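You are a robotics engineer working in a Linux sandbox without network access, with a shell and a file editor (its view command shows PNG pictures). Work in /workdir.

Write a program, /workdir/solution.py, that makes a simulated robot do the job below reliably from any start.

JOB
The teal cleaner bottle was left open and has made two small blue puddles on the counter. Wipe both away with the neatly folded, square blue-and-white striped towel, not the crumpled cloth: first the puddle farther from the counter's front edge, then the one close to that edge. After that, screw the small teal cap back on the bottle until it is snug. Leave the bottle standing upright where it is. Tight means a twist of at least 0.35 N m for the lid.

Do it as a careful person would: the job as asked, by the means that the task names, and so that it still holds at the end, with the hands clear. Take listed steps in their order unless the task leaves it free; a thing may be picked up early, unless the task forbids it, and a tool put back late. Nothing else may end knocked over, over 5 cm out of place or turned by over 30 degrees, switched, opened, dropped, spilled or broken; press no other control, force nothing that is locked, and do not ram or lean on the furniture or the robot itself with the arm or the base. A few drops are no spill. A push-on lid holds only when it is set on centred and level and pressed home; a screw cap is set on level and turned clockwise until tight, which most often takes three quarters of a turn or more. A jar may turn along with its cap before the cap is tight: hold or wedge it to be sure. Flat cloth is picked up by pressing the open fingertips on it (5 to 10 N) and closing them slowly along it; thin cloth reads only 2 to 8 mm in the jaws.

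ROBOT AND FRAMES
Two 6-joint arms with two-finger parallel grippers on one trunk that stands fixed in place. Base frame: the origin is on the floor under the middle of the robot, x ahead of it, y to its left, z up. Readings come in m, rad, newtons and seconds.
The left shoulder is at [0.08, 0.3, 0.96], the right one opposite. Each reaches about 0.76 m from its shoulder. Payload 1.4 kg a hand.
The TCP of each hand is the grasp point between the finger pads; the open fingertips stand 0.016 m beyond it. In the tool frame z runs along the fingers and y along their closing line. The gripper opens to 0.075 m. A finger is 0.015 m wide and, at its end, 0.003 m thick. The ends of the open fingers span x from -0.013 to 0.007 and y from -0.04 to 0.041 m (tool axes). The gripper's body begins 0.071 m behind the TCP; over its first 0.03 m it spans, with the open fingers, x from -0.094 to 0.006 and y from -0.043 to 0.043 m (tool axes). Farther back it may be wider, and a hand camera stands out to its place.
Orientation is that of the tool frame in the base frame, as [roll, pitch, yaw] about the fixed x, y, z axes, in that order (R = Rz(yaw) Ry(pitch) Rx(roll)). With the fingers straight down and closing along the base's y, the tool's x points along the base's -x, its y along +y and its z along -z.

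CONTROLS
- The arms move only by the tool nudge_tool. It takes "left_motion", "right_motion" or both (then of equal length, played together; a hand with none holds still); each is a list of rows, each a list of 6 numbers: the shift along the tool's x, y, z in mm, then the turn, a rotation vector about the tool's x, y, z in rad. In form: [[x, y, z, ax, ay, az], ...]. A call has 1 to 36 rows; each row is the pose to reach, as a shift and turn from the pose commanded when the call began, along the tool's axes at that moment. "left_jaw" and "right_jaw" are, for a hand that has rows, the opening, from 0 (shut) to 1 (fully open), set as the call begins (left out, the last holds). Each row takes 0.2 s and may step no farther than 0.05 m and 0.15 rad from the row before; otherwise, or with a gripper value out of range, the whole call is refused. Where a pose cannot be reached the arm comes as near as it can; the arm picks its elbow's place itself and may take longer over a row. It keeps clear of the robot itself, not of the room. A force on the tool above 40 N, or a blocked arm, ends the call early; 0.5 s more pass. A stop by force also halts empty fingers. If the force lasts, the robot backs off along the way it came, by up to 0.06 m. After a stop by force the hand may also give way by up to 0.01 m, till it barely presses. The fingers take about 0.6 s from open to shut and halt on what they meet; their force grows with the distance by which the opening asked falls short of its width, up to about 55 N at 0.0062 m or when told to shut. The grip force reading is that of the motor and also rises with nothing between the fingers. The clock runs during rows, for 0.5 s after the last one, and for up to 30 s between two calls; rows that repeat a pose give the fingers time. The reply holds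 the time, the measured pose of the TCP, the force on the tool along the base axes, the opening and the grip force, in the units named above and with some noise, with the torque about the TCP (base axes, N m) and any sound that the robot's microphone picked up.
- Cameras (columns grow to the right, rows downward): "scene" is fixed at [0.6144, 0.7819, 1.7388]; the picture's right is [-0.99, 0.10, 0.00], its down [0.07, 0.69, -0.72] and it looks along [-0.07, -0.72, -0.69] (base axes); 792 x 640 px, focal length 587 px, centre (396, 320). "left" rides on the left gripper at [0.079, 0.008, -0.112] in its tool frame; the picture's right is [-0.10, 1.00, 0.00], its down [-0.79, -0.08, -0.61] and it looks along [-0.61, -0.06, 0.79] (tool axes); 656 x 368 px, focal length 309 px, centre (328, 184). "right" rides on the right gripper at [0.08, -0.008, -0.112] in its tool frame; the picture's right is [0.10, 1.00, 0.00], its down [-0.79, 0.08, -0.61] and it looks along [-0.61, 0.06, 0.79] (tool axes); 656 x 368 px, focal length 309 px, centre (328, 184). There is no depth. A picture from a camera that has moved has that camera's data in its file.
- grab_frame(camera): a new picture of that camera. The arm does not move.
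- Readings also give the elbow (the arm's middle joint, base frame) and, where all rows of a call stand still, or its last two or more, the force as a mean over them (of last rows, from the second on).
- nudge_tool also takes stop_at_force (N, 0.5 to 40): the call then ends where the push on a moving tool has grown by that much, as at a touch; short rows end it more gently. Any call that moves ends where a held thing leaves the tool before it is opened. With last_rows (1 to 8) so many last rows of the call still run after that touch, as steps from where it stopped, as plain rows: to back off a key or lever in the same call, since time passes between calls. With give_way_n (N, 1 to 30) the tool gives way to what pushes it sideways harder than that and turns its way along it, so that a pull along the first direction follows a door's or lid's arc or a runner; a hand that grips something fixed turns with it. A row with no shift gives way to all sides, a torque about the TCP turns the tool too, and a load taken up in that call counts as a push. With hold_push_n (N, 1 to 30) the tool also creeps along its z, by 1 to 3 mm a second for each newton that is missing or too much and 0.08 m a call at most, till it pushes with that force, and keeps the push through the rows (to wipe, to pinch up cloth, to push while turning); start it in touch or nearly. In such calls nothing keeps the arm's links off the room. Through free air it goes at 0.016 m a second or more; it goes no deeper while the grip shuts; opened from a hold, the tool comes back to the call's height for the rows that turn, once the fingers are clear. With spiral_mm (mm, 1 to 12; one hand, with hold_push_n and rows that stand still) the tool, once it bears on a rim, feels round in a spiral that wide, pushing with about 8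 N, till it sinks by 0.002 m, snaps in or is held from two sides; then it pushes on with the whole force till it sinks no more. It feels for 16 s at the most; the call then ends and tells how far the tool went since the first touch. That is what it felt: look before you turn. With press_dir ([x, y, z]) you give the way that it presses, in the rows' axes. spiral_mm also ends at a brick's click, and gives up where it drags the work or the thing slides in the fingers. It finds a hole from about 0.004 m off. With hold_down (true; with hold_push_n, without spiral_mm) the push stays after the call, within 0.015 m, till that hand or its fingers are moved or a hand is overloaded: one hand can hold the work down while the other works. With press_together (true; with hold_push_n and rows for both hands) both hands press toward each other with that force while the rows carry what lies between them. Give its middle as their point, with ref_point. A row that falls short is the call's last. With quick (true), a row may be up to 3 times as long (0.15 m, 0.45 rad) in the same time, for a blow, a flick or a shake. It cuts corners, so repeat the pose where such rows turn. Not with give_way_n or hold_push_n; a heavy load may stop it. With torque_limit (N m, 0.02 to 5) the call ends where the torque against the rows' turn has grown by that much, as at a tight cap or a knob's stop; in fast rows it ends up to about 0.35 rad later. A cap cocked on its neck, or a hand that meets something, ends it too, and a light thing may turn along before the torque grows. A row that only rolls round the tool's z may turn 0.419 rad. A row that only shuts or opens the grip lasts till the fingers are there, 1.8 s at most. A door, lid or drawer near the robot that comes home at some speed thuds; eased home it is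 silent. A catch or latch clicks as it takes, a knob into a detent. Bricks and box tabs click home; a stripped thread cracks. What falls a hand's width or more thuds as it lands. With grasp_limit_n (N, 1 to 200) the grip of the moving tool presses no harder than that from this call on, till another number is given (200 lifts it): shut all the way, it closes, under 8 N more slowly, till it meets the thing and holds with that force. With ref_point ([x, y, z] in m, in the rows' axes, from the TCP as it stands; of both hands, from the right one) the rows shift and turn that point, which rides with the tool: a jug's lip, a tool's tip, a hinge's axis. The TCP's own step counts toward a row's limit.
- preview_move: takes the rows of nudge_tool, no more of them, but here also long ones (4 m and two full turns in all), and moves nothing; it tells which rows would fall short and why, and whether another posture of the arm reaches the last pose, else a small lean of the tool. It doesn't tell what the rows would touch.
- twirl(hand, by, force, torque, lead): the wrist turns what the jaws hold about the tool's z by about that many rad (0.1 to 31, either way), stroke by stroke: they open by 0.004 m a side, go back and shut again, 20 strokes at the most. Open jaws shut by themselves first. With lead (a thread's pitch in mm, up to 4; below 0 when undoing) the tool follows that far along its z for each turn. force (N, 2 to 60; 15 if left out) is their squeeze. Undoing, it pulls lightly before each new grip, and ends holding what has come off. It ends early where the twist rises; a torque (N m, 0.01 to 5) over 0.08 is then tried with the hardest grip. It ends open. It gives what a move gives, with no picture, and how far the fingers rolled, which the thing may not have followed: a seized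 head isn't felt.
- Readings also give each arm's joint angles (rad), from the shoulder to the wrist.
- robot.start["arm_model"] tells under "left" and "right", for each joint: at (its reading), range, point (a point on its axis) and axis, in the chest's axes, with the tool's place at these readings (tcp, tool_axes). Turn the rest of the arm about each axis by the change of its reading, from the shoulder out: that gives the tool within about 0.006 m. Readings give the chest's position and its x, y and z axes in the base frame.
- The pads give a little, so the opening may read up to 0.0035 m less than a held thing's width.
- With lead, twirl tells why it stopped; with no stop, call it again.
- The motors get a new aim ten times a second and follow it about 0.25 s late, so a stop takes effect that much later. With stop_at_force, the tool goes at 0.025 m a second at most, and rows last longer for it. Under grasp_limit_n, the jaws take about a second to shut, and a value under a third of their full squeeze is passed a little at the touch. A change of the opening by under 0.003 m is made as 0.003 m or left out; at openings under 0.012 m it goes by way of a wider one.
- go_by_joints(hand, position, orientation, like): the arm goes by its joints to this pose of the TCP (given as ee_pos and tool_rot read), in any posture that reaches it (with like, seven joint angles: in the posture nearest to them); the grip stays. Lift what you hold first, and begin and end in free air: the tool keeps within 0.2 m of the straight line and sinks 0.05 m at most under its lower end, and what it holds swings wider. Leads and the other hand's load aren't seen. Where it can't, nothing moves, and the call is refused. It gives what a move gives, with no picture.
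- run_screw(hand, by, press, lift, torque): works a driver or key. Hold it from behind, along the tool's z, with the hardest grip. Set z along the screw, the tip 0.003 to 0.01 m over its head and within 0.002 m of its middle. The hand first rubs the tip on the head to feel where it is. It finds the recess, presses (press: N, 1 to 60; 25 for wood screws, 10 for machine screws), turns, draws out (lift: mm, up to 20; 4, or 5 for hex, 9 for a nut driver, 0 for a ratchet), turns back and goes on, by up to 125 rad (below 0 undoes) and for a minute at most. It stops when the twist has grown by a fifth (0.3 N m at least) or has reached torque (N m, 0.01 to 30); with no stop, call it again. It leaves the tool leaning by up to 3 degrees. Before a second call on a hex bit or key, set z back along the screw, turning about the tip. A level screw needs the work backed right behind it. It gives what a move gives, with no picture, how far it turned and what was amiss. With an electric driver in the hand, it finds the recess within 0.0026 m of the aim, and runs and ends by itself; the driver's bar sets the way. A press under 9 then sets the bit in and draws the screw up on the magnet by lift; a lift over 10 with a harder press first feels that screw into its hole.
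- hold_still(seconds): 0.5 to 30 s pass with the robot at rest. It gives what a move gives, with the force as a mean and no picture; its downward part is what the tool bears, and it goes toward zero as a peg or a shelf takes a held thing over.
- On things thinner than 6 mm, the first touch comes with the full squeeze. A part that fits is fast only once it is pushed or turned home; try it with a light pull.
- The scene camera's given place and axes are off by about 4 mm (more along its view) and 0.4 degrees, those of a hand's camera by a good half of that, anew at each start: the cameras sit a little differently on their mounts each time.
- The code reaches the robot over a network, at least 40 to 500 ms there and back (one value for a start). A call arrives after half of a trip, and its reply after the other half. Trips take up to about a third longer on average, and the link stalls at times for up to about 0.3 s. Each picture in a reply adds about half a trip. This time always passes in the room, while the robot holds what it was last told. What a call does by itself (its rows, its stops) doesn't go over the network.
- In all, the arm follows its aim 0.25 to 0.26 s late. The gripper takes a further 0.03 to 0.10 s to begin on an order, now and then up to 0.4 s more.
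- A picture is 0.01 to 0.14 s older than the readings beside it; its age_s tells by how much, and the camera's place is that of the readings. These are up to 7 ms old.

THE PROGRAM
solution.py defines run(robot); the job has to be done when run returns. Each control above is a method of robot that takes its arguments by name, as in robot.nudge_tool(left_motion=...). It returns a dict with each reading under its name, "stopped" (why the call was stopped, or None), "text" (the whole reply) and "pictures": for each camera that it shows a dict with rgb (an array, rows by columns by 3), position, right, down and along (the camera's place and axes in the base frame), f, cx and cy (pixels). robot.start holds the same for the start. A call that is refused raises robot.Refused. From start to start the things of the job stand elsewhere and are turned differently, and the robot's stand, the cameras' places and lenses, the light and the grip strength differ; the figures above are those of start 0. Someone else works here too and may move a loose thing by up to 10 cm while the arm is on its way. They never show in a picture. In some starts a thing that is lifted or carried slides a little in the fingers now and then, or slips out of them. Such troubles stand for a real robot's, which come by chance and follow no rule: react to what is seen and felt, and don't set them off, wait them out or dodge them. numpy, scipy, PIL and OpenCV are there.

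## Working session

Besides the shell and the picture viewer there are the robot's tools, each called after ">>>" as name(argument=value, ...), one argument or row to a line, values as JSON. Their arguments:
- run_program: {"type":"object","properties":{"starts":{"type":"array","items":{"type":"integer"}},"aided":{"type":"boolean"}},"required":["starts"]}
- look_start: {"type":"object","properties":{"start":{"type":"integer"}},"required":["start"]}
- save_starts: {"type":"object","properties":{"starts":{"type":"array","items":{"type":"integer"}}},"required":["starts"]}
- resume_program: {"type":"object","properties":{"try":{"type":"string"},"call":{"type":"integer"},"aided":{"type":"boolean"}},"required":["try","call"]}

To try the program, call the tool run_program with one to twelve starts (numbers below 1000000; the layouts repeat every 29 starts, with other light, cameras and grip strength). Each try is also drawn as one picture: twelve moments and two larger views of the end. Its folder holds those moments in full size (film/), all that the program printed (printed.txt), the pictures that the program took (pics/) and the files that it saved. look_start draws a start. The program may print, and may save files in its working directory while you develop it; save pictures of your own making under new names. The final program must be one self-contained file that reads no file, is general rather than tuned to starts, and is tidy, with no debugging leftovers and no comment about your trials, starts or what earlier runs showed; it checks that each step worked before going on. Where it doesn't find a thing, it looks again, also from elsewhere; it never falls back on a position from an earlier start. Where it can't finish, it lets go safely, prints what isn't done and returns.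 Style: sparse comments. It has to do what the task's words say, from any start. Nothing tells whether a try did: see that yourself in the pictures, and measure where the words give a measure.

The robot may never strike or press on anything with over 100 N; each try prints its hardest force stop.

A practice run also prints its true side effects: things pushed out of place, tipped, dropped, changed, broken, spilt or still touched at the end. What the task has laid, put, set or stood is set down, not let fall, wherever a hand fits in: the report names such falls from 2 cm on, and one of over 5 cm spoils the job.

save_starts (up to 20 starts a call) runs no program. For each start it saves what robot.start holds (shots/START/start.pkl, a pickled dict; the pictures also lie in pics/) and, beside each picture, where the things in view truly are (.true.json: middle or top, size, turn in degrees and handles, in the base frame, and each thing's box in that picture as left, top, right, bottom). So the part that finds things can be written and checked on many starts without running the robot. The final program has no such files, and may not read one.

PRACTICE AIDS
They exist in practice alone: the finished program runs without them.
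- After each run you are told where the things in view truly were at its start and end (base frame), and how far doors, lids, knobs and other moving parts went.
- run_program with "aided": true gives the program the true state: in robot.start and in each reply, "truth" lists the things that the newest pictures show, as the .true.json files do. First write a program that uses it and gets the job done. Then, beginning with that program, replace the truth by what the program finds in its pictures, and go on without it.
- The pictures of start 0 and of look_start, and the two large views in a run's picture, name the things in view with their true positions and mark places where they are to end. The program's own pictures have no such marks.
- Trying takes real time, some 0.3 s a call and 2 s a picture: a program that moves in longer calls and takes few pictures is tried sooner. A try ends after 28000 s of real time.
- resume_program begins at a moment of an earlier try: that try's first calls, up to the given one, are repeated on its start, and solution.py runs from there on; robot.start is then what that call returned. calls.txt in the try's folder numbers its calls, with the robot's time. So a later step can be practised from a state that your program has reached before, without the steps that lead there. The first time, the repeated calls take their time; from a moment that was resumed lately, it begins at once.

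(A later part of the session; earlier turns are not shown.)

```bash
cd /workdir/dev; ls; wc -l p*.py; cat mk.sh pr.sh; cat p1_base.py p2_view.py
```

```text
bfit.py
blk.py
bottle.npy
dbg.py
e1.py
e10.py
e2.py
e3.py
e4.py
e5.py
e6.py
e7.py
e8.py
e9.py
ed.py
ident.py
kin.py
lag.py
lib0.py
m0.png
m12.png
m18.png
m24.png
m6.png
mk.sh
model5.py
mont.py
noskip.py
p1_base.py
p2_view.py
p3_hand.py
p4_things.py
p5_job.py
p6_cap.py
p6_old.txt
p7_run.py
pm.py
pr.sh
r2.py
r3.py
reach.py
rp.py
sights.pkl
skip.py
t1.py
t10.py
t11.py
t12.py
t13.py
t14.py
t2.py
t3.py
t4.py
t5.py
t6.py
t7.py
t8.py
t9.py
v.png
v1.png
vp.py
vp2.py
   66 p1_base.py
  190 p2_view.py
  263 p3_hand.py
  178 p4_things.py
  236 p5_job.py
  516 p6_cap.py
   27 p7_run.py
   11 pm.py
 1487 total
#!/bin/bash
cd /workdir/dev; cat p1_base.py p2_view.py p3_hand.py "$@" > ../solution.py; python3 -m py_compile ../solution.py
#!/bin/bash
# pr.sh runglob [grep -E keep] [grep -v] [width]
for d in /workdir/runs/$1; do f=$d/say.txt; [ -f $f ] || f=$d/printed.txt; echo "== $d"; sed -E 's/\| W [^|]*//; s/ +/ /g; s/np.float64//g; s/array//g; s/([0-9]\.[0-9]{3})[0-9]+/\1/g; s/, /,/g' $f | grep -E "${2:-.}" | grep -vE "${3:-^$}" | cut -c1-${4:-170}; done
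import itertools

import cv2
import numpy as np
from scipy.ndimage import map_coordinates
from scipy.optimize import least_squares
from scipy.spatial import ConvexHull
from scipy.spatial.transform import Rotation

# Sizes of the things and of the furniture, in m.
COUNTER, SLAB = 0.914, 0.03
CAP_R, CAP_H, MOUTH_R = 0.020, 0.024, 0.018
NECK_R, NECK_TOP = 0.0171, 0.2335
SEATED = 0.009  # the middle of a cap that sits on the thread, over the neck's top
BOTTLE_PROFILE = np.array([  # height, half length, half width, squareness
    [0.000, 0.0460, 0.0270, 3.0], [0.004, 0.0495, 0.0300, 3.0], [0.155, 0.0498, 0.0300, 2.9],
    [0.166, 0.0480, 0.0290, 2.6], [0.190, 0.0346, 0.0245, 2.3], [0.210, 0.0230, 0.0203, 2.1],
    [0.221, 0.0182, 0.0174, 2.0], [NECK_TOP, NECK_R, NECK_R, 2.0]])
TOWEL_SIDE, TOWEL_H = 0.161, 0.017
JAW_SPAN = 0.075
FINGERTIP = np.array([0.007, 0.0, 0.016])  # its lower corner, in tool axes

UP = np.array([0.0, 0.0, 1.0])
rad = np.radians
norm = np.linalg.norm


class Trouble(Exception):
    pass


def rot(v):
    return Rotation.from_rotvec(v).as_matrix()


def rotvec(R):
    return Rotation.from_matrix(R).as_rotvec()


def unit(v):
    return v / norm(v, axis=-1, keepdims=True)


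def heading(angle):
    return np.array([np.cos(angle), np.sin(angle), 0.0])


def wrap(angle, period):
    return (angle + period / 2) % period - period / 2


def aim(yaw, pitch):
    """Tool axes with a level closing line and the fingers pitched below the horizon."""
    z = heading(yaw) * np.cos(pitch) - UP * np.sin(pitch)
    y = heading(yaw + np.pi / 2)
    return np.column_stack([np.cross(y, z), y, z])


def yaw_of(R):
    return np.arctan2(-R[0, 1], R[1, 1])


def disc(radius):
    return cv2.getStructuringElement(cv2.MORPH_ELLIPSE, (2 * radius + 1,) * 2)


class View:
    """A picture with its camera."""

    def __init__(self, picture):
        self.rgb = picture["rgb"]
        self.img = self.rgb.astype(np.float32)
        self.f = picture["f"]
        self.centre = np.array([picture["cx"], picture["cy"]]) - 0.5
        self.pos = np.array(picture["position"], float)
        axes = np.column_stack([picture["right"], picture["down"], picture["along"]])
        self.R = Rotation.from_matrix(axes).as_matrix()
        self.size = np.array(self.rgb.shape[1::-1])
        self.hidden = np.zeros(self.rgb.shape[:2], np.uint8)
        self.arms = []
        pixels = self.img[::4, ::4].reshape(-1, 3)
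        low, high = np.percentile(pixels.min(1), [60, 90])
        white = np.median(pixels[(pixels.min(1) >= low) & (pixels.min(1) <= high)], 0) + 1
        r, g, b = (cv2.GaussianBlur(self.img, (0, 0), 0.7) * (white.mean() / white)).transpose(2, 0, 1)
        green = (g - r) / (g + r + 25)
        hue = np.clip((0.34 - np.abs(b - g) / (g + 12)) / 0.1, 0, 1)
        self.teal = (green > 0.14) & (hue > 0.5) & (b < 1.1 * g + 4)
        self.tint = (np.sqrt(np.clip((green - 0.02) / 0.16, 0, 1)) * hue).astype(np.float32)

    def project(self, points):
        d = (np.asarray(points) - self.pos) @ self.R
        return self.centre + self.f * d[..., :2] / np.maximum(d[..., 2:], 1e-3)

    def rays(self, uv):
        d = (np.asarray(uv, float) - self.centre) / self.f
        return np.concatenate([d, np.ones_like(d[..., :1])], -1) @ self.R.T

    def on_level(self, uv, z):
        d = self.rays(uv)
        return self.pos + d * (z - self.pos[2]) / np.minimum(d[..., 2:], -1e-6)

    def inside(self, uv, margin=1):
        return np.all((uv >= margin) & (uv <= self.size - 1 - margin), -1)

    def sample(self, layer, uv):
        return map_coordinates(layer, [uv[..., 1], uv[..., 0]], order=1, mode="nearest")

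    def hide(self, points, grow=0):
        hull = cv2.convexHull(np.clip(self.project(points), -5000, 5000).astype(np.int32))
        cv2.fillConvexPoly(self.hidden, hull, 1)
        if grow:
            cv2.polylines(self.hidden, [hull], True, 1, 2 * grow)


def outline(view, foot, axis, radius, height, parts, bevel=0.0):
    """Picture points and outward normals of a cylinder's outline.

    parts maps "top", "foot" and "side" to the share of each that is wanted."""
    toward = view.pos - foot
    level = toward @ axis
    flat = toward - level * axis
    u = unit(flat)
    v = np.cross(axis, u)
    tangent = np.arccos(min(0.99, radius / norm(flat)))
    points, along = [], []
    for name, h, r, far in (("top", height, radius - bevel, level > height), ("foot", 0.0, radius, level < 0)):
        if name in parts:
            a = np.linspace(-1, 1, 25) * parts[name]
            a = np.pi + a * (np.pi - tangent) if far else a * tangent
            c, s = np.cos(a)[:, None], np.sin(a)[:, None]
            points.append(foot + h * axis + r * (c * u + s * v))
            along.append(c * v - s * u)
    if "side" in parts:
        h = np.linspace(*parts["side"], 10)[:, None] * height
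        for a in (tangent, -tangent):
            points.append(foot + h * axis + radius * (np.cos(a) * u + np.sin(a) * v))
            along.append(np.tile(axis, (10, 1)))
    points, along = np.vstack(points), np.vstack(along)
    uv = view.project(points)
    normals = unit(view.project(points + 1e-4 * along) - uv) @ [[0, 1], [-1, 0]]
    middle = view.project(foot + axis * height / 2)
    return uv, normals * np.sign(np.sum(normals * (uv - middle), 1))[:, None]


def search_outline(view, shape, guess, reach):
    """The place within reach of the guess where the shape best borders a teal patch."""
    ray = unit(guess - view.pos)
    distance = norm(guess - view.pos)
    best = (-1.0, guess)
    pad = int(min(220, 1.3 * reach * view.f / distance)) + 2
    layer = np.pad(np.where(view.hidden > 0, np.nan, view.tint), 2 * pad + 8, constant_values=np.nan)
    for scale in np.exp(np.arange(-1, 1.01, 0.25) * min(reach / distance, 0.2)):
        place = view.pos + ray * distance * scale
        uv, normals = shape(place)
        score = np.zeros((2 * pad + 1, 2 * pad + 1), np.float32)
        gap = np.clip(0.0012 * view.f / distance, 1.5, 3.0)
        for point, normal in zip(uv, normals):
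            if view.inside(point, 6 - pad):
                (u0, v0), (u1, v1) = np.round([point - gap * normal, point + gap * normal]).astype(int) + pad + 8
                n = 2 * pad + 1
                score += np.nan_to_num(layer[v0:v0 + n, u0:u0 + n] - layer[v1:v1 + n, u1:u1 + n])
        v, u = np.unravel_index(score.argmax(), score.shape)
        if score[v, u] / len(uv) > best[0]:
            moved = view.rays(view.project(place) + [u - pad, v - pad])
            best = (score[v, u] / len(uv), view.pos + moved * ((place - view.pos) @ view.R[:, 2]))
    return best


def find_edges(view, layer, uv, normals, reach):
    """For each point, how far along its normal the layer falls off, and a weight."""
    steps = np.arange(-reach - 3, reach + 3.01, 0.5)
    at = uv[:, None] + steps[None, :, None] * normals[:, None]
    colour = np.stack([view.sample(view.img[..., k], at) for k in range(3)], -1)
    values = view.sample(layer, at)
    slope = norm(colour[:, 2:] - colour[:, :-2], axis=-1)[:, 5:-5]
    border = np.clip(values[:, :-12] - values[:, 12:], 0, 1)
    offsets = steps[6:-6]
    peak = (slope * border).argmax(1)
    rows = np.arange(len(uv))
    near = (np.abs(offsets - offsets[peak][:, None]) < 1.6) * slope ** 2 + 1e-9
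    shift = (near * offsets).sum(1) / near.sum(1)
    weight = np.clip(slope[rows, peak] / 20, 0, 1) * (border[rows, peak] > 0.25)
    clear = view.inside(uv + shift[:, None] * normals, 3) & (view.sample(view.hidden, uv) == 0)
    return uv + shift[:, None] * normals, normals, weight * clear


def fit_outline(view, shape, start, spread, prior=None, hollow=None):
    """Refines the shape's parameters on the picture's edges; also gives the share of edges that agree.

    hollow is a further shape along which light gives way to dark."""
    x = np.array(start, float)
    prior = start if prior is None else prior
    parts = [(shape, view.tint, 1)] + ([(hollow, np.log(view.img[..., 1] + 8), 2.5)] if hollow else [])
    for reach in (5, 3, 2.5):
        found = [find_edges(view, layer, *part(x), reach * wider) for part, layer, wider in parts]
        edges, normals, weight = (np.concatenate(column) for column in zip(*found))

        def off(y):
            return np.sum((np.vstack([part(y)[0] for part, _, _ in parts]) - edges) * normals, 1)

        x = least_squares(lambda y: np.r_[weight * off(y) / 0.4, (y - prior) / spread], x,
                          loss="soft_l1", x_scale=spread, max_nfev=12).x
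    return x, np.mean((weight > 0.15) & (np.abs(off(x)) < 1.2))


def neck_shape(view, axis=UP):
    return lambda top: outline(view, top - 0.016 * axis, axis, NECK_R, 0.016, {"top": 0.95, "side": (0.45, 0.92)})


def cap_shape(view, parts, axis=UP):
    def shape(x):
        a = axis if len(x) == 3 else unit(axis + np.r_[x[3:], 0])
        return outline(view, x[:3] - a * CAP_H / 2, a, CAP_R, CAP_H, parts, bevel=0.0016)

    return shape


def mouth_shape(view):
    """The near half of the opening of a cap that is seen from below."""
    def shape(x):
        axis = unit(UP + np.r_[x[3:], 0])
        uv, normals = outline(view, x[:3] - axis * (CAP_H / 2 + 0.01), axis, MOUTH_R, 0.01, {"top": 0.7})
        return uv, -normals

    return shape


STANDING_CAP = {"top": 0.9, "foot": 0.9, "side": (0.1, 0.85)}
SCREWED_CAP = {"top": 0.9, "side": (0.1, 0.85)}
HELD_CAP = {"top": 0.55, "foot": 0.97, "side": (0.02, 0.25)}


def locate(view, shape, guess, reach, least=0.5):
    score, place = search_outline(view, shape, guess, reach)
    if score < 0.3:
        return None
    place, share = fit_outline(view, shape, place, np.full(3, 0.02))
    return place if share >= least else None


def box(low, high):
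    return np.stack(np.meshgrid(*zip(low, high)), -1).reshape(-1, 3)


def straight_edges(view):
    """Normals of the planes through the camera and each straight edge, and the edges' lengths."""
    grey = np.clip(330 * (view.img.mean(2) / 255) ** 0.6, 0, 255).astype(np.uint8)
    found = cv2.createLineSegmentDetector(cv2.LSD_REFINE_STD, 0.8, 0.6, 1.0).detect(grey)[0]
    ends = np.zeros((0, 2, 2)) if found is None else found.reshape(-1, 2, 2)
    skip = cv2.dilate(view.hidden | view.teal, np.ones((15, 15), np.uint8))
    lengths = norm(ends[:, 0] - ends[:, 1], axis=1)
    covered = sum(view.sample(skip, ends[:, 0] * t + ends[:, 1] * (1 - t)) for t in (0.1, 0.5, 0.9))
    keep = (lengths > 18) & (covered < 2)
    return unit(np.cross(view.rays(ends[keep, 0]), view.rays(ends[keep, 1]))), lengths[keep]
```

```bash
cd /workdir/dev; cat p3_hand.py p4_things.py
```

```text
def hand_hull(opening):
    """Points on the fingers, the gripper's body, the wrist and, last, the camera, in tool axes."""
    half = opening / 2
    finger = np.array([(0.007, half + 0.004, 0.016), (-0.013, half + 0.004, 0.016), (0.007, half + 0.012, -0.015),
                       (0.007, half + 0.022, -0.045), (-0.055, half + 0.022, -0.045), (0.007, half + 0.028, -0.071),
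                       (-0.094, half + 0.028, -0.071)])
    return np.vstack([finger, finger * [1, -1, 1], [(-0.044, 0, -0.071), (0.006, 0, -0.071)],
                      box([-0.094, -0.048, -0.1], [0.006, 0.048, -0.071]),
                      box([-0.08, -0.035, -0.2], [-0.01, 0.035, -0.14]),
                      box([0.067, -0.02, -0.124], [0.092, 0.02, -0.1])])


class Hand:
    """One arm. Poses are true ones: the readings corrected by joint offsets that its camera measures."""

    JOINTS = [0, 1, 3, 4, 5, 6]
    STIFFNESS = np.array([80.0, 80.0, 80.0, 10.0, 10.0, 10.0])
    OFFSET_SPREAD = rad([0.4, 0.4, 0.4, 2.5, 2.5, 3.0])
    EASY = np.array([0.0, 0.4, 1.5, 0.0, 1.57, 0.0])

    def __init__(self, link, side):
        self.link, self.side = link, side
        model = link.reading["arm_model"][side]
        chest = np.array(link.reading["chest position"])
        self.q0 = np.array(model["at"])[self.JOINTS]
        self.axes = unit(np.array(model["axis"])[self.JOINTS])
        self.points = np.array(model["point"])[self.JOINTS] + chest
        self.low, self.high = (np.array(model["range"])[self.JOINTS] + [0.04, -0.04]).T
        self.low[2] = 0.3
        self.shoulder = self.points[0, :2]
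        self.p0 = np.array(model["tcp"]) + chest
        self.R0 = Rotation.from_matrix(np.array(model["tool_axes"]).T).as_matrix()
        self.offsets = np.zeros(6)
        self.lines = []
        self.sent = self.read_pose()

    def get(self, name):
        return self.link.reading[f"{self.side}_{name}"]

    def angles(self):
        return np.array(self.get("joint angles"))[self.JOINTS]

    def read_pose(self):
        return np.array(self.get("ee_pos")), Rotation.from_euler("xyz", self.get("tool_rot")).as_matrix()

    def bearing(self, p):
        x, y = np.asarray(p)[:2] - self.shoulder
        return np.arctan2(y, x), np.hypot(x, y)

    def rest_pose(self, swing=0.0):
        return np.r_[self.shoulder, 1.02] + 0.18 * heading(swing), aim(swing, rad(80))

    def chain(self, q):
        R, t, axes, points = np.eye(3), np.zeros(3), [], []
        for axis, point, turn in zip(self.axes, self.points, rot(self.axes * (q - self.q0)[:, None])):
            axes.append(R @ axis)
            points.append(R @ point + t)
            t = t + R @ (point - turn @ point)
            R = R @ turn
        return R @ self.p0 + t, R @ self.R0, np.array(axes), np.array(points)

    def fk(self, q):
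        return self.chain(q)[:2]

    def jacobian(self, q):
        p, _, axes, points = self.chain(q)
        return np.vstack([np.cross(axes, p - points).T, axes.T])

    def ik(self, p, R, seed=None, strict=True):
        """Joint readings for a true pose, or None if it is out of reach."""
        q = self.EASY if seed is None else seed
        scale = np.array([1, 1, 1, 0.2, 0.2, 0.2])
        for _ in range(40):
            at, turned, axes, points = self.chain(q + self.offsets)
            miss = np.r_[p - at, rotvec(R @ turned.T)] * scale
            if norm(miss) < 1e-4:
                return q
            J = np.vstack([np.cross(axes, at - points).T, axes.T]) * scale[:, None]
            step = np.linalg.solve(J.T @ J + 1e-5 * np.eye(6), J.T @ miss)
            barred = (q <= self.low) & (step < 0) | (q >= self.high) & (step > 0)
            if barred.any():
                J = J * ~barred
                step = np.linalg.solve(J.T @ J + 1e-5 * np.eye(6), J.T @ miss)
            if np.abs(step).max() < 1e-4:
                break
            q = np.clip(q + step * min(1, 0.4 / np.abs(step).max()), self.low, self.high)
        return None if strict else q

    def corrected(self, p, R, q):
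        (a, A), (b, B) = self.fk(q), self.fk(q + self.offsets)
        return b + B @ A.T @ (p - a), B @ A.T @ R

    def pose(self):
        return self.corrected(*self.read_pose(), self.angles())

    def sent_angles(self):
        q = self.angles()
        for _ in range(4):
            at, turned = self.fk(q)
            J = self.jacobian(q)
            miss = np.r_[self.sent[0] - at, rotvec(self.sent[1] @ turned.T)]
            q = q + np.linalg.solve(J.T @ J + 1e-6 * np.eye(6), J.T @ miss)
        return q

    def cover(self, view):
        """Marks what this arm hides in another camera's picture."""
        p, R, _, points = self.chain(self.angles() + self.offsets)
        joints = [points[1], points[2], points[3], points[4], p + R @ [-0.044, 0, -0.11]]
        for a, b in zip(joints, joints[1:]):
            view.hide(np.vstack([end + box([-0.04] * 3, [0.04] * 3) for end in (a, b)]), grow=3)
        view.hide(p + hand_hull(self.get("grip_width"))[:-8] @ R.T, grow=5)
        view.hide(p + box([-0.02, -0.02, -0.13], [0.095, 0.02, -0.095]) @ R.T, grow=3)

    def look(self, picture=None, level=False):
        view = View(picture or self.link.picture(self.side))
        p, R = self.read_pose()
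        half = self.get("grip_width") / 2
        for s in (-1, 1):
            finger = [(0.007, half + 0.001, 0.016), (0.007, half + 0.004, 0.016), (0.007, half + 0.027, -0.071),
                      (0.0, half + 0.022, -0.045), (-0.08, half + 0.001, -0.06), (-0.08, half + 0.03, -0.07)]
            view.hide(p + np.array(finger) * [1, s, 1] @ R.T)
        view.hide(p + box([-0.09, -0.058, -0.1], [0.007, 0.058, -0.066]) @ R.T)
        if level:
            self.learn_offsets(view)
        view.pos, view.R = self.corrected(view.pos, view.R, self.angles())
        return view

    def learn_offsets(self, view):
        """Fits the joint offsets so that the room's straight edges run along the base axes."""
        normals, lengths = straight_edges(view)
        q = self.angles()
        if len(lengths) < 6 or any(norm(q - angles) < 0.15 for angles, _, _ in self.lines):
            return
        if not self.lines:
            grid = rad(np.arange(-9, 9.1, 0.75))
            turns = np.stack(np.meshgrid(grid, grid, grid), -1).reshape(-1, 3)
            skew = np.abs(np.einsum("kij,nj->kni", rot(turns), normals)).min(2)
            best = turns[(np.exp(-0.5 * (skew / (0.008 + 0.3 / lengths)) ** 2) @ lengths).argmax()]
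            self.offsets[3:] = np.linalg.lstsq(self.jacobian(q)[3:, 3:], best, rcond=0.1)[0]
        self.lines.append((q, normals @ self.fk(q)[1], lengths))
        for gate in (0.03, 0.015, 0.012):
            information, pull = np.diag(self.OFFSET_SPREAD ** -2.0), -self.offsets / self.OFFSET_SPREAD ** 2
            for angles, in_tool, lengths in self.lines:
                _, R, axes, _ = self.chain(angles + self.offsets)
                n = in_tool @ R.T
                along = np.eye(3)[np.abs(n).argmin(1)]
                skew = np.sum(n * along, 1)
                weight = (1 / (0.003 + 1.5 * lengths ** -1.5)) ** 2 * np.exp(-(skew / (gate + 0.2 / lengths)) ** 2)
                A = np.cross(n, along)
                H, g = A.T @ (A * weight[:, None]), -A.T @ (skew * weight)
                # The arm also flexes a little differently in each posture.
                soften = np.linalg.inv(np.eye(3) + H * rad(0.4) ** 2)
                information = information + axes @ soften @ H @ axes.T
                pull = pull + axes @ soften @ g
            self.offsets = self.offsets + np.linalg.solve(information, pull)

    def send(self, path, jaw=None, **options):
        """Plays joint vectors as rows; stops at the first call that is cut short."""
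        poses = [self.fk(q) for q in path]
        for i in range(0, len(poses), 36):
            p, R = self.sent
            part = poses[i:i + 36]
            rows = [np.r_[R.T @ (a - p) * 1000, rotvec(R.T @ A)].tolist() for a, A in part]
            if jaw is not None:
                options[f"{self.side}_jaw"] = float(np.clip(jaw / JAW_SPAN, 0, 1))
            reply = self.link.call("nudge_tool", **{f"{self.side}_motion": rows}, **options)
            self.sent = part[-1]
            if reply["stopped"]:
                self.sent = self.read_pose()
                return reply["stopped"]
        return None

    def spaced(self, waypoints, step=0.035, turn=0.12):
        """Joint vectors from the commanded ones through the waypoints, close enough to be rows."""
        path, a = [], self.sent_angles()
        for b in waypoints:
            places = [self.fk(a + (b - a) * t) for t in np.linspace(0, 1, 5)]
            longest = max(max(norm(p1 - p0) / step, norm(rotvec(R1 @ R0.T)) / turn)
                          for (p0, R0), (p1, R1) in zip(places, places[1:]))
            n = int(max(4 * longest, abs(b[2] - a[2]) / (3.5 * step))) + 1
            path += [a + (b - a) * (k + 1) / n for k in range(n)]
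            a = b
        return path

    def reaches(self, p, R, bend=0.3):
        q = self.ik(p, R)
        return q is not None and q[2] >= bend

    def solve(self, p, R, seed=None):
        """Joint readings for a pose, or for one close to it."""
        q = self.ik(p, R, self.angles() if seed is None else seed)
        q = self.ik(p, R, strict=False) if q is None else q
        if norm(self.fk(q + self.offsets)[0] - p) > 0.025:
            raise Trouble(f"the {self.side} hand cannot reach {np.round(p, 2)}")
        return q

    def swing(self, p, R, step=0.035, **options):
        return self.send(self.spaced([self.solve(p, R)], step), **options)

    def line(self, start, end):
        (a, A), (b, B) = start, end
        turn = rotvec(B @ A.T)
        n = int(max(norm(b - a) / 0.03, norm(turn) / 0.11)) + 1
        path, q = [], self.angles()
        for t in np.arange(1, n + 1) / n:
            q = self.ik(a + (b - a) * t, rot(turn * t) @ A, q, strict=False)
            path.append(q)
        return path

    def move(self, p, R=None, step=0.035, **options):
        here = self.fk(self.sent_angles() + self.offsets)
        return self.send(self.spaced(self.line(here, (p, here[1] if R is None else R)), step), **options)

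    def shift(self, by, rows=4, turn=(0, 0, 0), **options):
        """Moves the command on from where it is, so that the lag of the joints carries over."""
        q = self.sent_angles()
        p, R = self.fk(q + self.offsets)
        end = self.ik(p + by, rot(turn) @ R, q, strict=False)
        return self.send(self.spaced([q + (end - q) * (k + 1) / rows for k in range(rows)]), **options)

    def settle(self, p, R, point=np.zeros(3), flat=0.001, upright=0.003, tries=7):
        """Brings a point of the tool to p against the joints' friction."""
        for _ in range(tries):
            at, turned = self.pose()
            miss, turn = p - at - turned @ point, rotvec(R @ turned.T)
            if norm(miss[:2]) < flat and abs(miss[2]) < upright and norm(turn) < rad(2):
                return True
            self.shift(miss * [1, 1, 0.7], turn=turn * 0.6 * (norm(turn) > rad(1)))
        return False

    def load(self, q, push, drag=np.zeros(3)):
        """The command that presses down, and drags, with these forces from the joint angles q."""
        return q + (drag - push * UP) @ self.jacobian(q)[:3] / self.STIFFNESS

    def grip(self, opening, force=None):
        options = {} if force is None else {"grasp_limit_n": force}
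        self.send([self.sent_angles()] * 5, jaw=opening, **options)
        return self.get("grip_width")

    def anchor(self, p, R):
        """An absolute move, after which the commanded pose is known exactly."""
        p, R = self.fk(self.solve(p, R))
        self.link.call("go_by_joints", hand=self.side, position=p.tolist(),
                       orientation=Rotation.from_matrix(R).as_euler("xyz").tolist())
        self.sent = p, R


class Link:
    def __init__(self, robot):
        self.robot = robot
        self.start = self.reading = robot.start

    def call(self, name, **arguments):
        try:
            self.reading = getattr(self.robot, name)(**arguments)
        except self.robot.Refused as refusal:
            raise Trouble(f"a move was refused ({refusal})") from None
        return self.reading

    def picture(self, camera):
        return self.robot.grab_frame(camera=camera)["pictures"][camera]




def bottle_mesh():
    z = np.unique(np.r_[BOTTLE_PROFILE[:, 0], np.arange(0.014, NECK_TOP, 0.008)].round(4))
    a, b, n = (np.interp(z, BOTTLE_PROFILE[:, 0], column)[:, None] for column in BOTTLE_PROFILE.T[1:])
    angle = np.linspace(0, 2 * np.pi, 48, endpoint=False)
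    r = (np.abs(np.cos(angle)) ** n + np.abs(np.sin(angle)) ** n) ** (-1 / n)
    mesh = np.stack([a * r * np.cos(angle), b * r * np.sin(angle), z[:, None] + 0 * r], -1)
    mesh = np.concatenate([mesh[:1] * [0.95, 0.95, 1], mesh, mesh[-1:] * [0.97, 0.97, 1]])
    return mesh, unit(np.cross(np.roll(mesh, -1, 1) - np.roll(mesh, 1, 1), np.gradient(mesh, axis=0)))


BOTTLE_MESH, BOTTLE_NORMALS = bottle_mesh()


def bottle_shape(view, near, capped=False):
    """The bottle's outline as a function of foot and yaw, for poses near the given one; labels are left out."""
    facing = np.sum(((view.pos - near[:3]) @ rot(UP * near[3]) - BOTTLE_MESH) * BOTTLE_NORMALS, -1)
    i, j = np.nonzero(facing * np.roll(facing, -1, 1) < 0)
    k, m = np.nonzero(facing[:-1, ::2] * facing[1:, ::2] < 0)
    a, b = (np.r_[i, k], np.r_[j, 2 * m]), (np.r_[i, k + 1], np.r_[(j + 1) % facing.shape[1], 2 * m])
    t = (facing[a] / (facing[a] - facing[b]))[:, None]
    points, normals = (M[a] * (1 - t) + M[b] * t for M in (BOTTLE_MESH, BOTTLE_NORMALS))
    label = (np.abs(points[:, 0]) < 0.04) & (points[:, 2] > 0.012) & (points[:, 2] < 0.115)
    keep = ~label & (points[:, 2] < 0.222)
    top, radius = (SEATED + CAP_H / 2, CAP_R) if capped else (0.0, NECK_R)

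    def shape(x):
        R = rot(UP * (x[3] if len(x) > 3 else near[3]))
        at = x[:3] + points[keep] @ R.T
        uv = view.project(at)
        rim = outline(view, x[:3] + (NECK_TOP + top - 0.01) * UP, UP, radius, 0.01, {"top": 0.9})
        return np.vstack([uv, rim[0][::2]]), np.vstack([unit(view.project(at + 1e-4 * normals[keep] @ R.T) - uv), rim[1][::2]])

    return shape


def fit_bottle(view, guess, reach, yaws, capped=False):
    """The bottle's foot and yaw, and the share of its outline that the picture bears out."""
    rough = []
    for yaw in yaws:
        score, foot = search_outline(view, bottle_shape(view, np.r_[guess, yaw], capped), guess, reach)
        rough.append((score, np.r_[foot, yaw]))
    best = (0.0, None)
    for score, x in sorted(rough, key=lambda item: -item[0])[:5]:
        for _ in range(3):
            x, share = fit_outline(view, bottle_shape(view, x, capped), x, np.array([0.03, 0.03, 0.004, 0.3]),
                                   prior=np.r_[x[:2], COUNTER, x[3]])
        if share > best[0]:
            best = (share, x)
    return best[::-1]


def teal_patches(view):
    mask = cv2.morphologyEx((view.teal & (view.hidden == 0)).astype(np.uint8), cv2.MORPH_OPEN, np.ones((3, 3)))
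    _, _, stats, centres = cv2.connectedComponentsWithStats(mask)
    return [(stats[k, cv2.CC_STAT_AREA], centres[k]) for k in 1 + np.argsort(-stats[1:, cv2.CC_STAT_AREA])]


def within_reach(p):
    return 0.25 < p[0] < 0.85 and abs(p[1]) < 0.6


def find_bottle(view):
    for area, centre in teal_patches(view)[:3]:
        middle = view.on_level(centre, COUNTER + 0.14)
        if within_reach(middle) and area * (norm(middle - view.pos) / view.f) ** 2 > 0.0025:
            pose, share = fit_bottle(view, middle - 0.14 * UP, 0.07, rad(np.arange(0, 180, 15)))
            if share > 0.35:
                return pose
    return None


def hide_bottle(view, pose):
    mesh = (pose[:3] + BOTTLE_MESH @ rot(UP * pose[3]).T)
    for rings in (mesh[:-7], mesh[-8:]):
        view.hide(rings.reshape(-1, 3), grow=3)


def find_cap(view):
    """The cap on the counter, and whether its outline is sure or only a piece of it shows."""
    piece = None
    for area, centre in teal_patches(view)[:8]:
        guess = view.on_level(centre, COUNTER + CAP_H / 2)
        if within_reach(guess) and 1e-4 < area * (norm(guess - view.pos) / view.f) ** 2 < 3e-3:
            place = locate(view, cap_shape(view, STANDING_CAP), guess, 0.025)
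            if place is not None:
                return view.on_level(view.project(place), guess[2]), True
            piece = guess if piece is None else piece
    return piece, False


class Plan:
    """The counter from above at one height, with its colour taken as white."""

    CELL = 0.002
    X, Y = np.arange(0.2, 0.9, CELL), np.arange(-0.55, 0.65, CELL)

    def __init__(self, view, z=COUNTER):
        self.view = view
        self.points = np.stack(np.meshgrid(self.X, self.Y, [z], indexing="ij"), -1)[:, :, 0]
        uv = view.project(self.points).astype(np.float32)
        image = cv2.GaussianBlur(cv2.remap(view.img, uv, None, cv2.INTER_LINEAR), (0, 0), 0.8)
        self.seen = view.inside(uv) & (cv2.remap(view.hidden, uv, None, cv2.INTER_NEAREST) == 0)
        pixels = image[self.seen & (self.points[..., 0] > 0.5)]
        if len(pixels) < 500:
            pixels = image.reshape(-1, 3)
        low, high = np.percentile(pixels.min(1), [40, 80])
        image /= np.median(pixels[(pixels.min(1) >= low) & (pixels.min(1) <= high)], 0) + 1
        self.r, self.g, self.b = image.transpose(2, 0, 1)
        self.blue = (self.b - self.r) / (self.b + self.r + 0.05)
        navy = (self.blue > 0.22) & (self.g < 0.78 * self.b) & (self.b > 0.25) & self.seen
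        self.cloth = cv2.morphologyEx(navy.astype(np.uint8), cv2.MORPH_CLOSE, disc(5))

    def edge(self):
        """The x of the counter's front edge."""
        pale = cv2.GaussianBlur(np.minimum(self.b, 1) + 2 * np.minimum(self.blue, 0), (0, 0), 1.0)
        seen = self.seen[6:] & self.seen[:-6]
        step = np.clip(pale[6:] - pale[:-6], -0.2, 0.2) * seen
        x = self.X[3:-3]
        score = step.sum(1) / np.maximum(seen.sum(1), 100) * (x < 0.62)
        if score.max() < 0.06:
            return None
        deepest = x[score > max(0.05, 0.45 * score.max())].max()
        peak = (x > deepest - 0.02) * np.maximum(score, 0) ** 4
        found = peak @ x / peak.sum() - 0.008  # the rounded rim is shaded
        # From the front, it is the lower rim of the slab that stands out.
        return found + max(found - self.view.pos[0], 0) * SLAB / (self.view.pos[2] - COUNTER)

    def towel(self, edge):
        """The middle of the striped square and the heading of its stripes."""
        seen = (self.seen & (self.points[..., 0] > edge)).astype(np.float32)
        evidence = seen * (2.0 * self.cloth - 1).astype(np.float32)
        u, v = np.mgrid[-75:76, -75:76] * self.CELL
        yaws, scores = rad(np.arange(0, 90, 3)), []
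        for yaw in yaws:
            reach = np.maximum(np.abs(u * np.cos(yaw) + v * np.sin(yaw)), np.abs(v * np.cos(yaw) - u * np.sin(yaw)))
            inner = (reach < TOWEL_SIDE / 2).astype(np.float32)
            kernel = inner - ((reach > TOWEL_SIDE / 2 + 0.006) & (reach < TOWEL_SIDE / 2 + 0.03))
            match, total, shown = (cv2.filter2D(layer, -1, k, borderType=cv2.BORDER_CONSTANT)
                                   for layer, k in ((evidence, kernel), (seen, np.abs(kernel)), (seen, inner)))
            scores.append(match / (total + 1000) * (shown > 0.45 * inner.sum()))
        score, best_yaw = np.max(scores, 0), yaws[np.argmax(scores, 0)]
        gx, gy = np.gradient(self.blue)
        while score.max() > 0.55:
            peak = np.unravel_index(score.argmax(), score.shape)
            distance = norm(self.points - self.points[peak], axis=-1)
            stripes = (gy - 1j * gx)[(distance < 0.065) & (cv2.erode(seen, disc(3)) > 0)] ** 2
            # A crumpled cloth has stripes too, but not straight ones.
            if abs(stripes.sum()) > 0.92 * np.abs(stripes).sum():
                along = np.angle(stripes.sum()) / 2
                return self.points[peak][:2], along + wrap(best_yaw[peak] - along, np.pi / 2)
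            score[distance < 0.1] = 0
        return None

    def wet(self):
        pale_blue = (self.blue > 0.09) & (self.g > 0.74 * self.b) & (self.g < 0.97 * self.b) & (self.b > 0.45)
        teal = ((self.g > 0.9 * self.b) & (self.r < 0.62 * self.g)).astype(np.uint8)
        mask = pale_blue & self.seen & (cv2.dilate(self.cloth | teal, disc(7)) == 0)
        return cv2.morphologyEx(mask.astype(np.uint8), cv2.MORPH_OPEN, disc(1))

    def puddles(self, edge):
        """The middles of the blue patches on the counter's front part, the largest first."""
        mask = cv2.morphologyEx(self.wet(), cv2.MORPH_CLOSE, disc(4))
        mask[(self.X < edge + 0.005) | (self.X > edge + 0.33)] = 0
        _, labels, stats, _ = cv2.connectedComponentsWithStats(mask)
        areas = stats[:, cv2.CC_STAT_AREA] * self.CELL ** 2
        bare = (np.abs(self.blue) < 0.08) & (self.b > 0.45)
        found = []
        for k in np.argsort(-areas):
            if k and 6e-4 < areas[k] < 6e-3:
                patch = (labels == k).astype(np.uint8)
                around = (cv2.dilate(patch, disc(10)) > cv2.dilate(patch, disc(3))) & self.seen
                if bare[around].sum() > 0.8 * around.sum():
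                    found.append(self.points[patch > 0].mean(0)[:2])
        return found
```

```bash
cd /workdir/dev; cat p5_job.py
```

```text
class Room:
    """Both arms, what is known of the counter, and safe ways and views over it."""

    def __init__(self, robot):
        self.link = Link(robot)
        self.left, self.right = Hand(self.link, "left"), Hand(self.link, "right")
        self.edge = None
        self.bottle = None

    def gaps(self, p, R, opening):
        """How far a hand is from the counter and from the bottle."""
        hull = p + hand_hull(opening) @ R.T
        counter = np.maximum((self.edge or 0.28) - hull[:, 0], hull[:, 2] - COUNTER).min()
        if self.bottle is None:
            return np.array([counter, 1.0])
        skin = BOTTLE_MESH[::2, ::3].reshape(-1, 3) * [1, 1, 1.07]
        skin = self.bottle[:3] + skin @ rot(UP * self.bottle[3]).T
        faces = [ConvexHull(part).equations for part in (hull[:24], hull[24:])]
        return np.array([counter, min((skin @ f[:, :3].T + f[:, 3]).max(1).min() for f in faces)])

    def clear(self, hand, path):
        poses = [hand.fk(q + hand.offsets) for q in path]
        places = np.array([p for p, _ in poses])
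        gaps = np.array([self.gaps(p, R, hand.get("grip_width")) for p, R in poses])
        wanted = np.minimum(*(gaps[k] - 0.003 + 0.2 * norm(places - places[k], axis=1)[:, None] for k in (0, -1)))
        return np.all(gaps >= np.minimum(wanted, 0.035))

    def travel(self, hand, p, R, step=0.035):
        def detours(q):
            at, turned = hand.fk(q + hand.offsets)
            for back, up in ((0, 0), (0, 0.05), (0.08, 0.03), (0.16, 0.05), (0, 0.15), (0.12, 0.15), (0.05, 0.3)):
                via = hand.ik(at + up * UP - back * heading(yaw_of(turned)), turned, q)
                if via is not None:
                    yield back + up, via

        start, goal = hand.sent_angles(), hand.solve(p, R)
        ways = [(a + b, [first, second]) for a, first in detours(start) for b, second in detours(goal)]
        ways += [(a + b + 1, [first, hand.solve(*hand.rest_pose()), second])
                 for a, first in detours(start) for b, second in detours(goal)]
        for _, vias in sorted(ways, key=lambda way: way[0]):
            path = hand.spaced(vias + [goal], step)
            if self.clear(hand, [start] + path):
                if hand.send(path):
                    raise Trouble(f"the {hand.side} arm was stopped on its way")
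                return
        raise Trouble(f"the {hand.side} arm has no clear way")

    def rest(self, hand, swing=0.0):
        self.travel(hand, *hand.rest_pose(swing))

    def scene(self):
        view = View(self.link.picture("scene"))
        view.arms = [self.left, self.right]
        return view

    def overlook(self, hand, target):
        """A picture from the hand, raised in front of the counter."""
        yaw, distance = hand.bearing(target)
        room = ((self.edge or 0.28) - 0.07 - hand.shoulder[0]) / np.cos(yaw)
        radius = max(0.18, min(distance - 0.2, room, 0.4))
        self.travel(hand, np.r_[hand.shoulder, 1.10] + radius * heading(yaw), aim(yaw, rad(62)))
        return hand.look(level=True)

    def lookouts(self, hands):
        """Views of the counter from one place after another; only the given hands are moved for them."""
        yield self.scene()
        for swing in (0.9, -0.7):
            for hand in hands:
                self.rest(hand, swing * np.sign(hand.shoulder[1]))
            yield self.scene()
        for y in (0.0, 0.25):
            for hand in hands:
                yield self.overlook(hand, [0.6, y * np.sign(hand.shoulder[1])])
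                self.rest(hand)

    def find(self, name, finder, hands=None):
        for view in self.lookouts(hands or (self.left, self.right)):
            found = finder(view)
            if found is not None:
                return found
        raise Trouble(f"{name} was not found")

    def plan(self, view, z=COUNTER):
        for hand in view.arms:
            hand.cover(view)
        if self.bottle is not None:
            hide_bottle(view, self.bottle)
        return Plan(view, z)

    def survey(self):
        for hand in (self.left, self.right):
            hand.look(self.link.start["pictures"][hand.side], level=True)
        for hand in (self.left, self.right):
            p, R = hand.pose()
            hand.anchor(p - [0.05, 0, 0], R)
            hand.swing(*hand.rest_pose())
        self.edge = self.find("the counter's edge", lambda view: self.plan(view).edge())
        self.bottle = self.find("the bottle", find_bottle)


class Wiping:
    """The left fingertips press on the towel and slide it over each puddle."""

    PRESS = 6.5

    def __init__(self, room):
        self.room, self.hand = room, room.left
        self.home = self.towel = self.puddles = None
        self.wiped = 0

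    def towel_in(self, view):
        return self.room.plan(view, COUNTER + TOWEL_H / 2).towel(self.room.edge)

    def find_puddles(self):
        """Both puddles, the one farther from the edge first."""
        seen = []

        def both(view):
            for puddle in self.room.plan(view).puddles(self.room.edge)[:2]:
                if all(norm(puddle - other) > 0.06 for other in seen):
                    seen.append(puddle)
            return sorted(seen[:2], key=lambda puddle: -puddle[0]) if len(seen) > 1 else None

        return self.room.find("one of the puddles", both)

    def look(self):
        """Raises the hand clear and finds the towel again; gives the hand's picture."""
        if self.towel is None:
            self.towel = self.room.find("the towel", self.towel_in)
        view = self.room.overlook(self.hand, self.towel[0] - [0.02, 0.07])
        self.towel = self.room.find("the towel", self.towel_in, [self.hand])
        say('towel', self.towel, np.degrees(self.hand.offsets))
        return view

    def wet_area(self, puddle, view):
        for view in itertools.chain([view], self.room.lookouts([self.hand])):
            plan = self.room.plan(view)
            near = (norm(plan.points[..., :2] - puddle, axis=-1) < 0.065) & (plan.points[..., 0] > self.room.edge)
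            if plan.seen[near].mean() > 0.85:
                return plan.wet()[near].sum() * plan.CELL ** 2
        raise Trouble("the place of a puddle cannot be seen")

    def poses(self, route, turn):
        """Poses along the route, as central on the towel as the arm reaches; the pads only bite when steep."""
        legs = [np.linspace(a, b, int(norm(b - a) / 0.012) + 1, endpoint=False) for a, b in zip(route, route[1:])]
        middles = np.vstack(legs + route[-1:])
        middles = np.c_[middles, np.full(len(middles), COUNTER + TOWEL_H)]
        yaws = self.hand.bearing(middles.mean(0))[0] + turn * np.linspace(-0.5, 0.5, len(middles))
        for back, pitch in ((0, 56), (0, 52), (0.01, 50), (0.02, 49), (0.03, 49), (0.04, 48), (0.05, 48), (0.06, 47)):
            poses = [(m - back * heading(yaw) - aim(yaw, rad(pitch)) @ FINGERTIP, aim(yaw, rad(pitch)))
                     for m, yaw in zip(middles, yaws)]
            p, R = max(poses, key=lambda pose: self.hand.bearing(pose[0])[1])
            if self.hand.reaches(p, R, bend=0.4):
                break
        say('hold', back, pitch)
        return poses

    @staticmethod
    def above(p, R):
        return p + 0.035 * UP - 0.025 * heading(yaw_of(R)), R

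    def route(self, puddle, home):
        middle = self.towel[0]
        if puddle is None:
            return [middle, home]
        x = np.clip(puddle[0] + 0.02, self.room.edge + 0.085, home[0] - 0.025)
        onward = np.sign(puddle[1] - middle[1])
        strokes = puddle[1] + onward * np.array([0.01, -0.06, 0.01])
        return [middle] + [np.array([x, y]) for y in (middle[1], *strokes, home[1])] + [home]

    def slide(self, puddle=None):
        """Takes the towel to and fro over the puddle, if one is given, and back to its place."""
        hand, (middle, yaw) = self.hand, self.towel
        home, home_yaw = self.home or self.towel
        poses = self.poses(self.route(puddle, home), np.clip(wrap(home_yaw - yaw, np.pi), -0.5, 0.5))
        p, R = poses[0]
        self.room.travel(hand, *self.above(p, R))
        now = self.towel_in(self.room.scene())
        say('at hover', now)
        if now is not None and 0.045 < norm(now[0] - middle) < 0.16:
            self.towel = now
            return
        self.home = home, home_yaw
        hand.move(p + 0.005 * UP, R, step=0.012)
        q = hand.solve(p, R)
        hand.send(hand.spaced([hand.load(q, push) for push in np.r_[0:self.PRESS:5j, self.PRESS]]))
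        top = hand.pose()[0][2]
        sink = np.clip(top - p[2], -0.015, 0.015) * UP
        say('pressed', (hand.pose()[0] - p) * 1e3, np.degrees(rotvec(hand.pose()[1] @ R.T)))
        for i in range(1, len(poses), 6):
            path = []
            for (before, _), (p, R) in zip(poses[i - 1:], poses[i:i + 6]):
                q = hand.ik(p + sink, R, q, strict=False)
                path.append(hand.load(q, self.PRESS, 0.25 * self.PRESS * unit(p - before + 1e-6 * UP)))
            stopped = hand.send(hand.spaced(path, step=0.016))
            if stopped or hand.pose()[0][2] < top - 0.009:
                q = hand.angles()
                break
        hand.send(hand.spaced([hand.load(q, push) for push in np.r_[self.PRESS:0:4j]]))
        hand.move(*self.above(*hand.pose()), step=0.015)
        self.towel = self.home

    def wipe(self, puddle):
        for _ in range(5):
            self.slide(puddle)
            area = self.wet_area(puddle, self.look())
            say('wet', area * 1e4)
            if area < 4e-5:
                return
        raise Trouble("a puddle still shows")

    def in_place(self):
        return self.home is None or (norm(self.towel[0] - self.home[0]) < 0.02
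                                     and abs(wrap(self.towel[1] - self.home[1], np.pi)) < rad(12))

    def put_back(self):
        for _ in range(4):
            if self.in_place():
                return
            self.slide()
            self.look()
        raise Trouble("the towel would not go back to its place")

    def finish(self):
        self.puddles = self.puddles or self.find_puddles()
        say('puddles', self.puddles)
        self.look()
        for puddle in self.puddles[self.wiped:]:
            self.wipe(puddle)
            self.wiped += 1
        self.put_back()

    def back_off(self):
        self.room.rest(self.hand)
```

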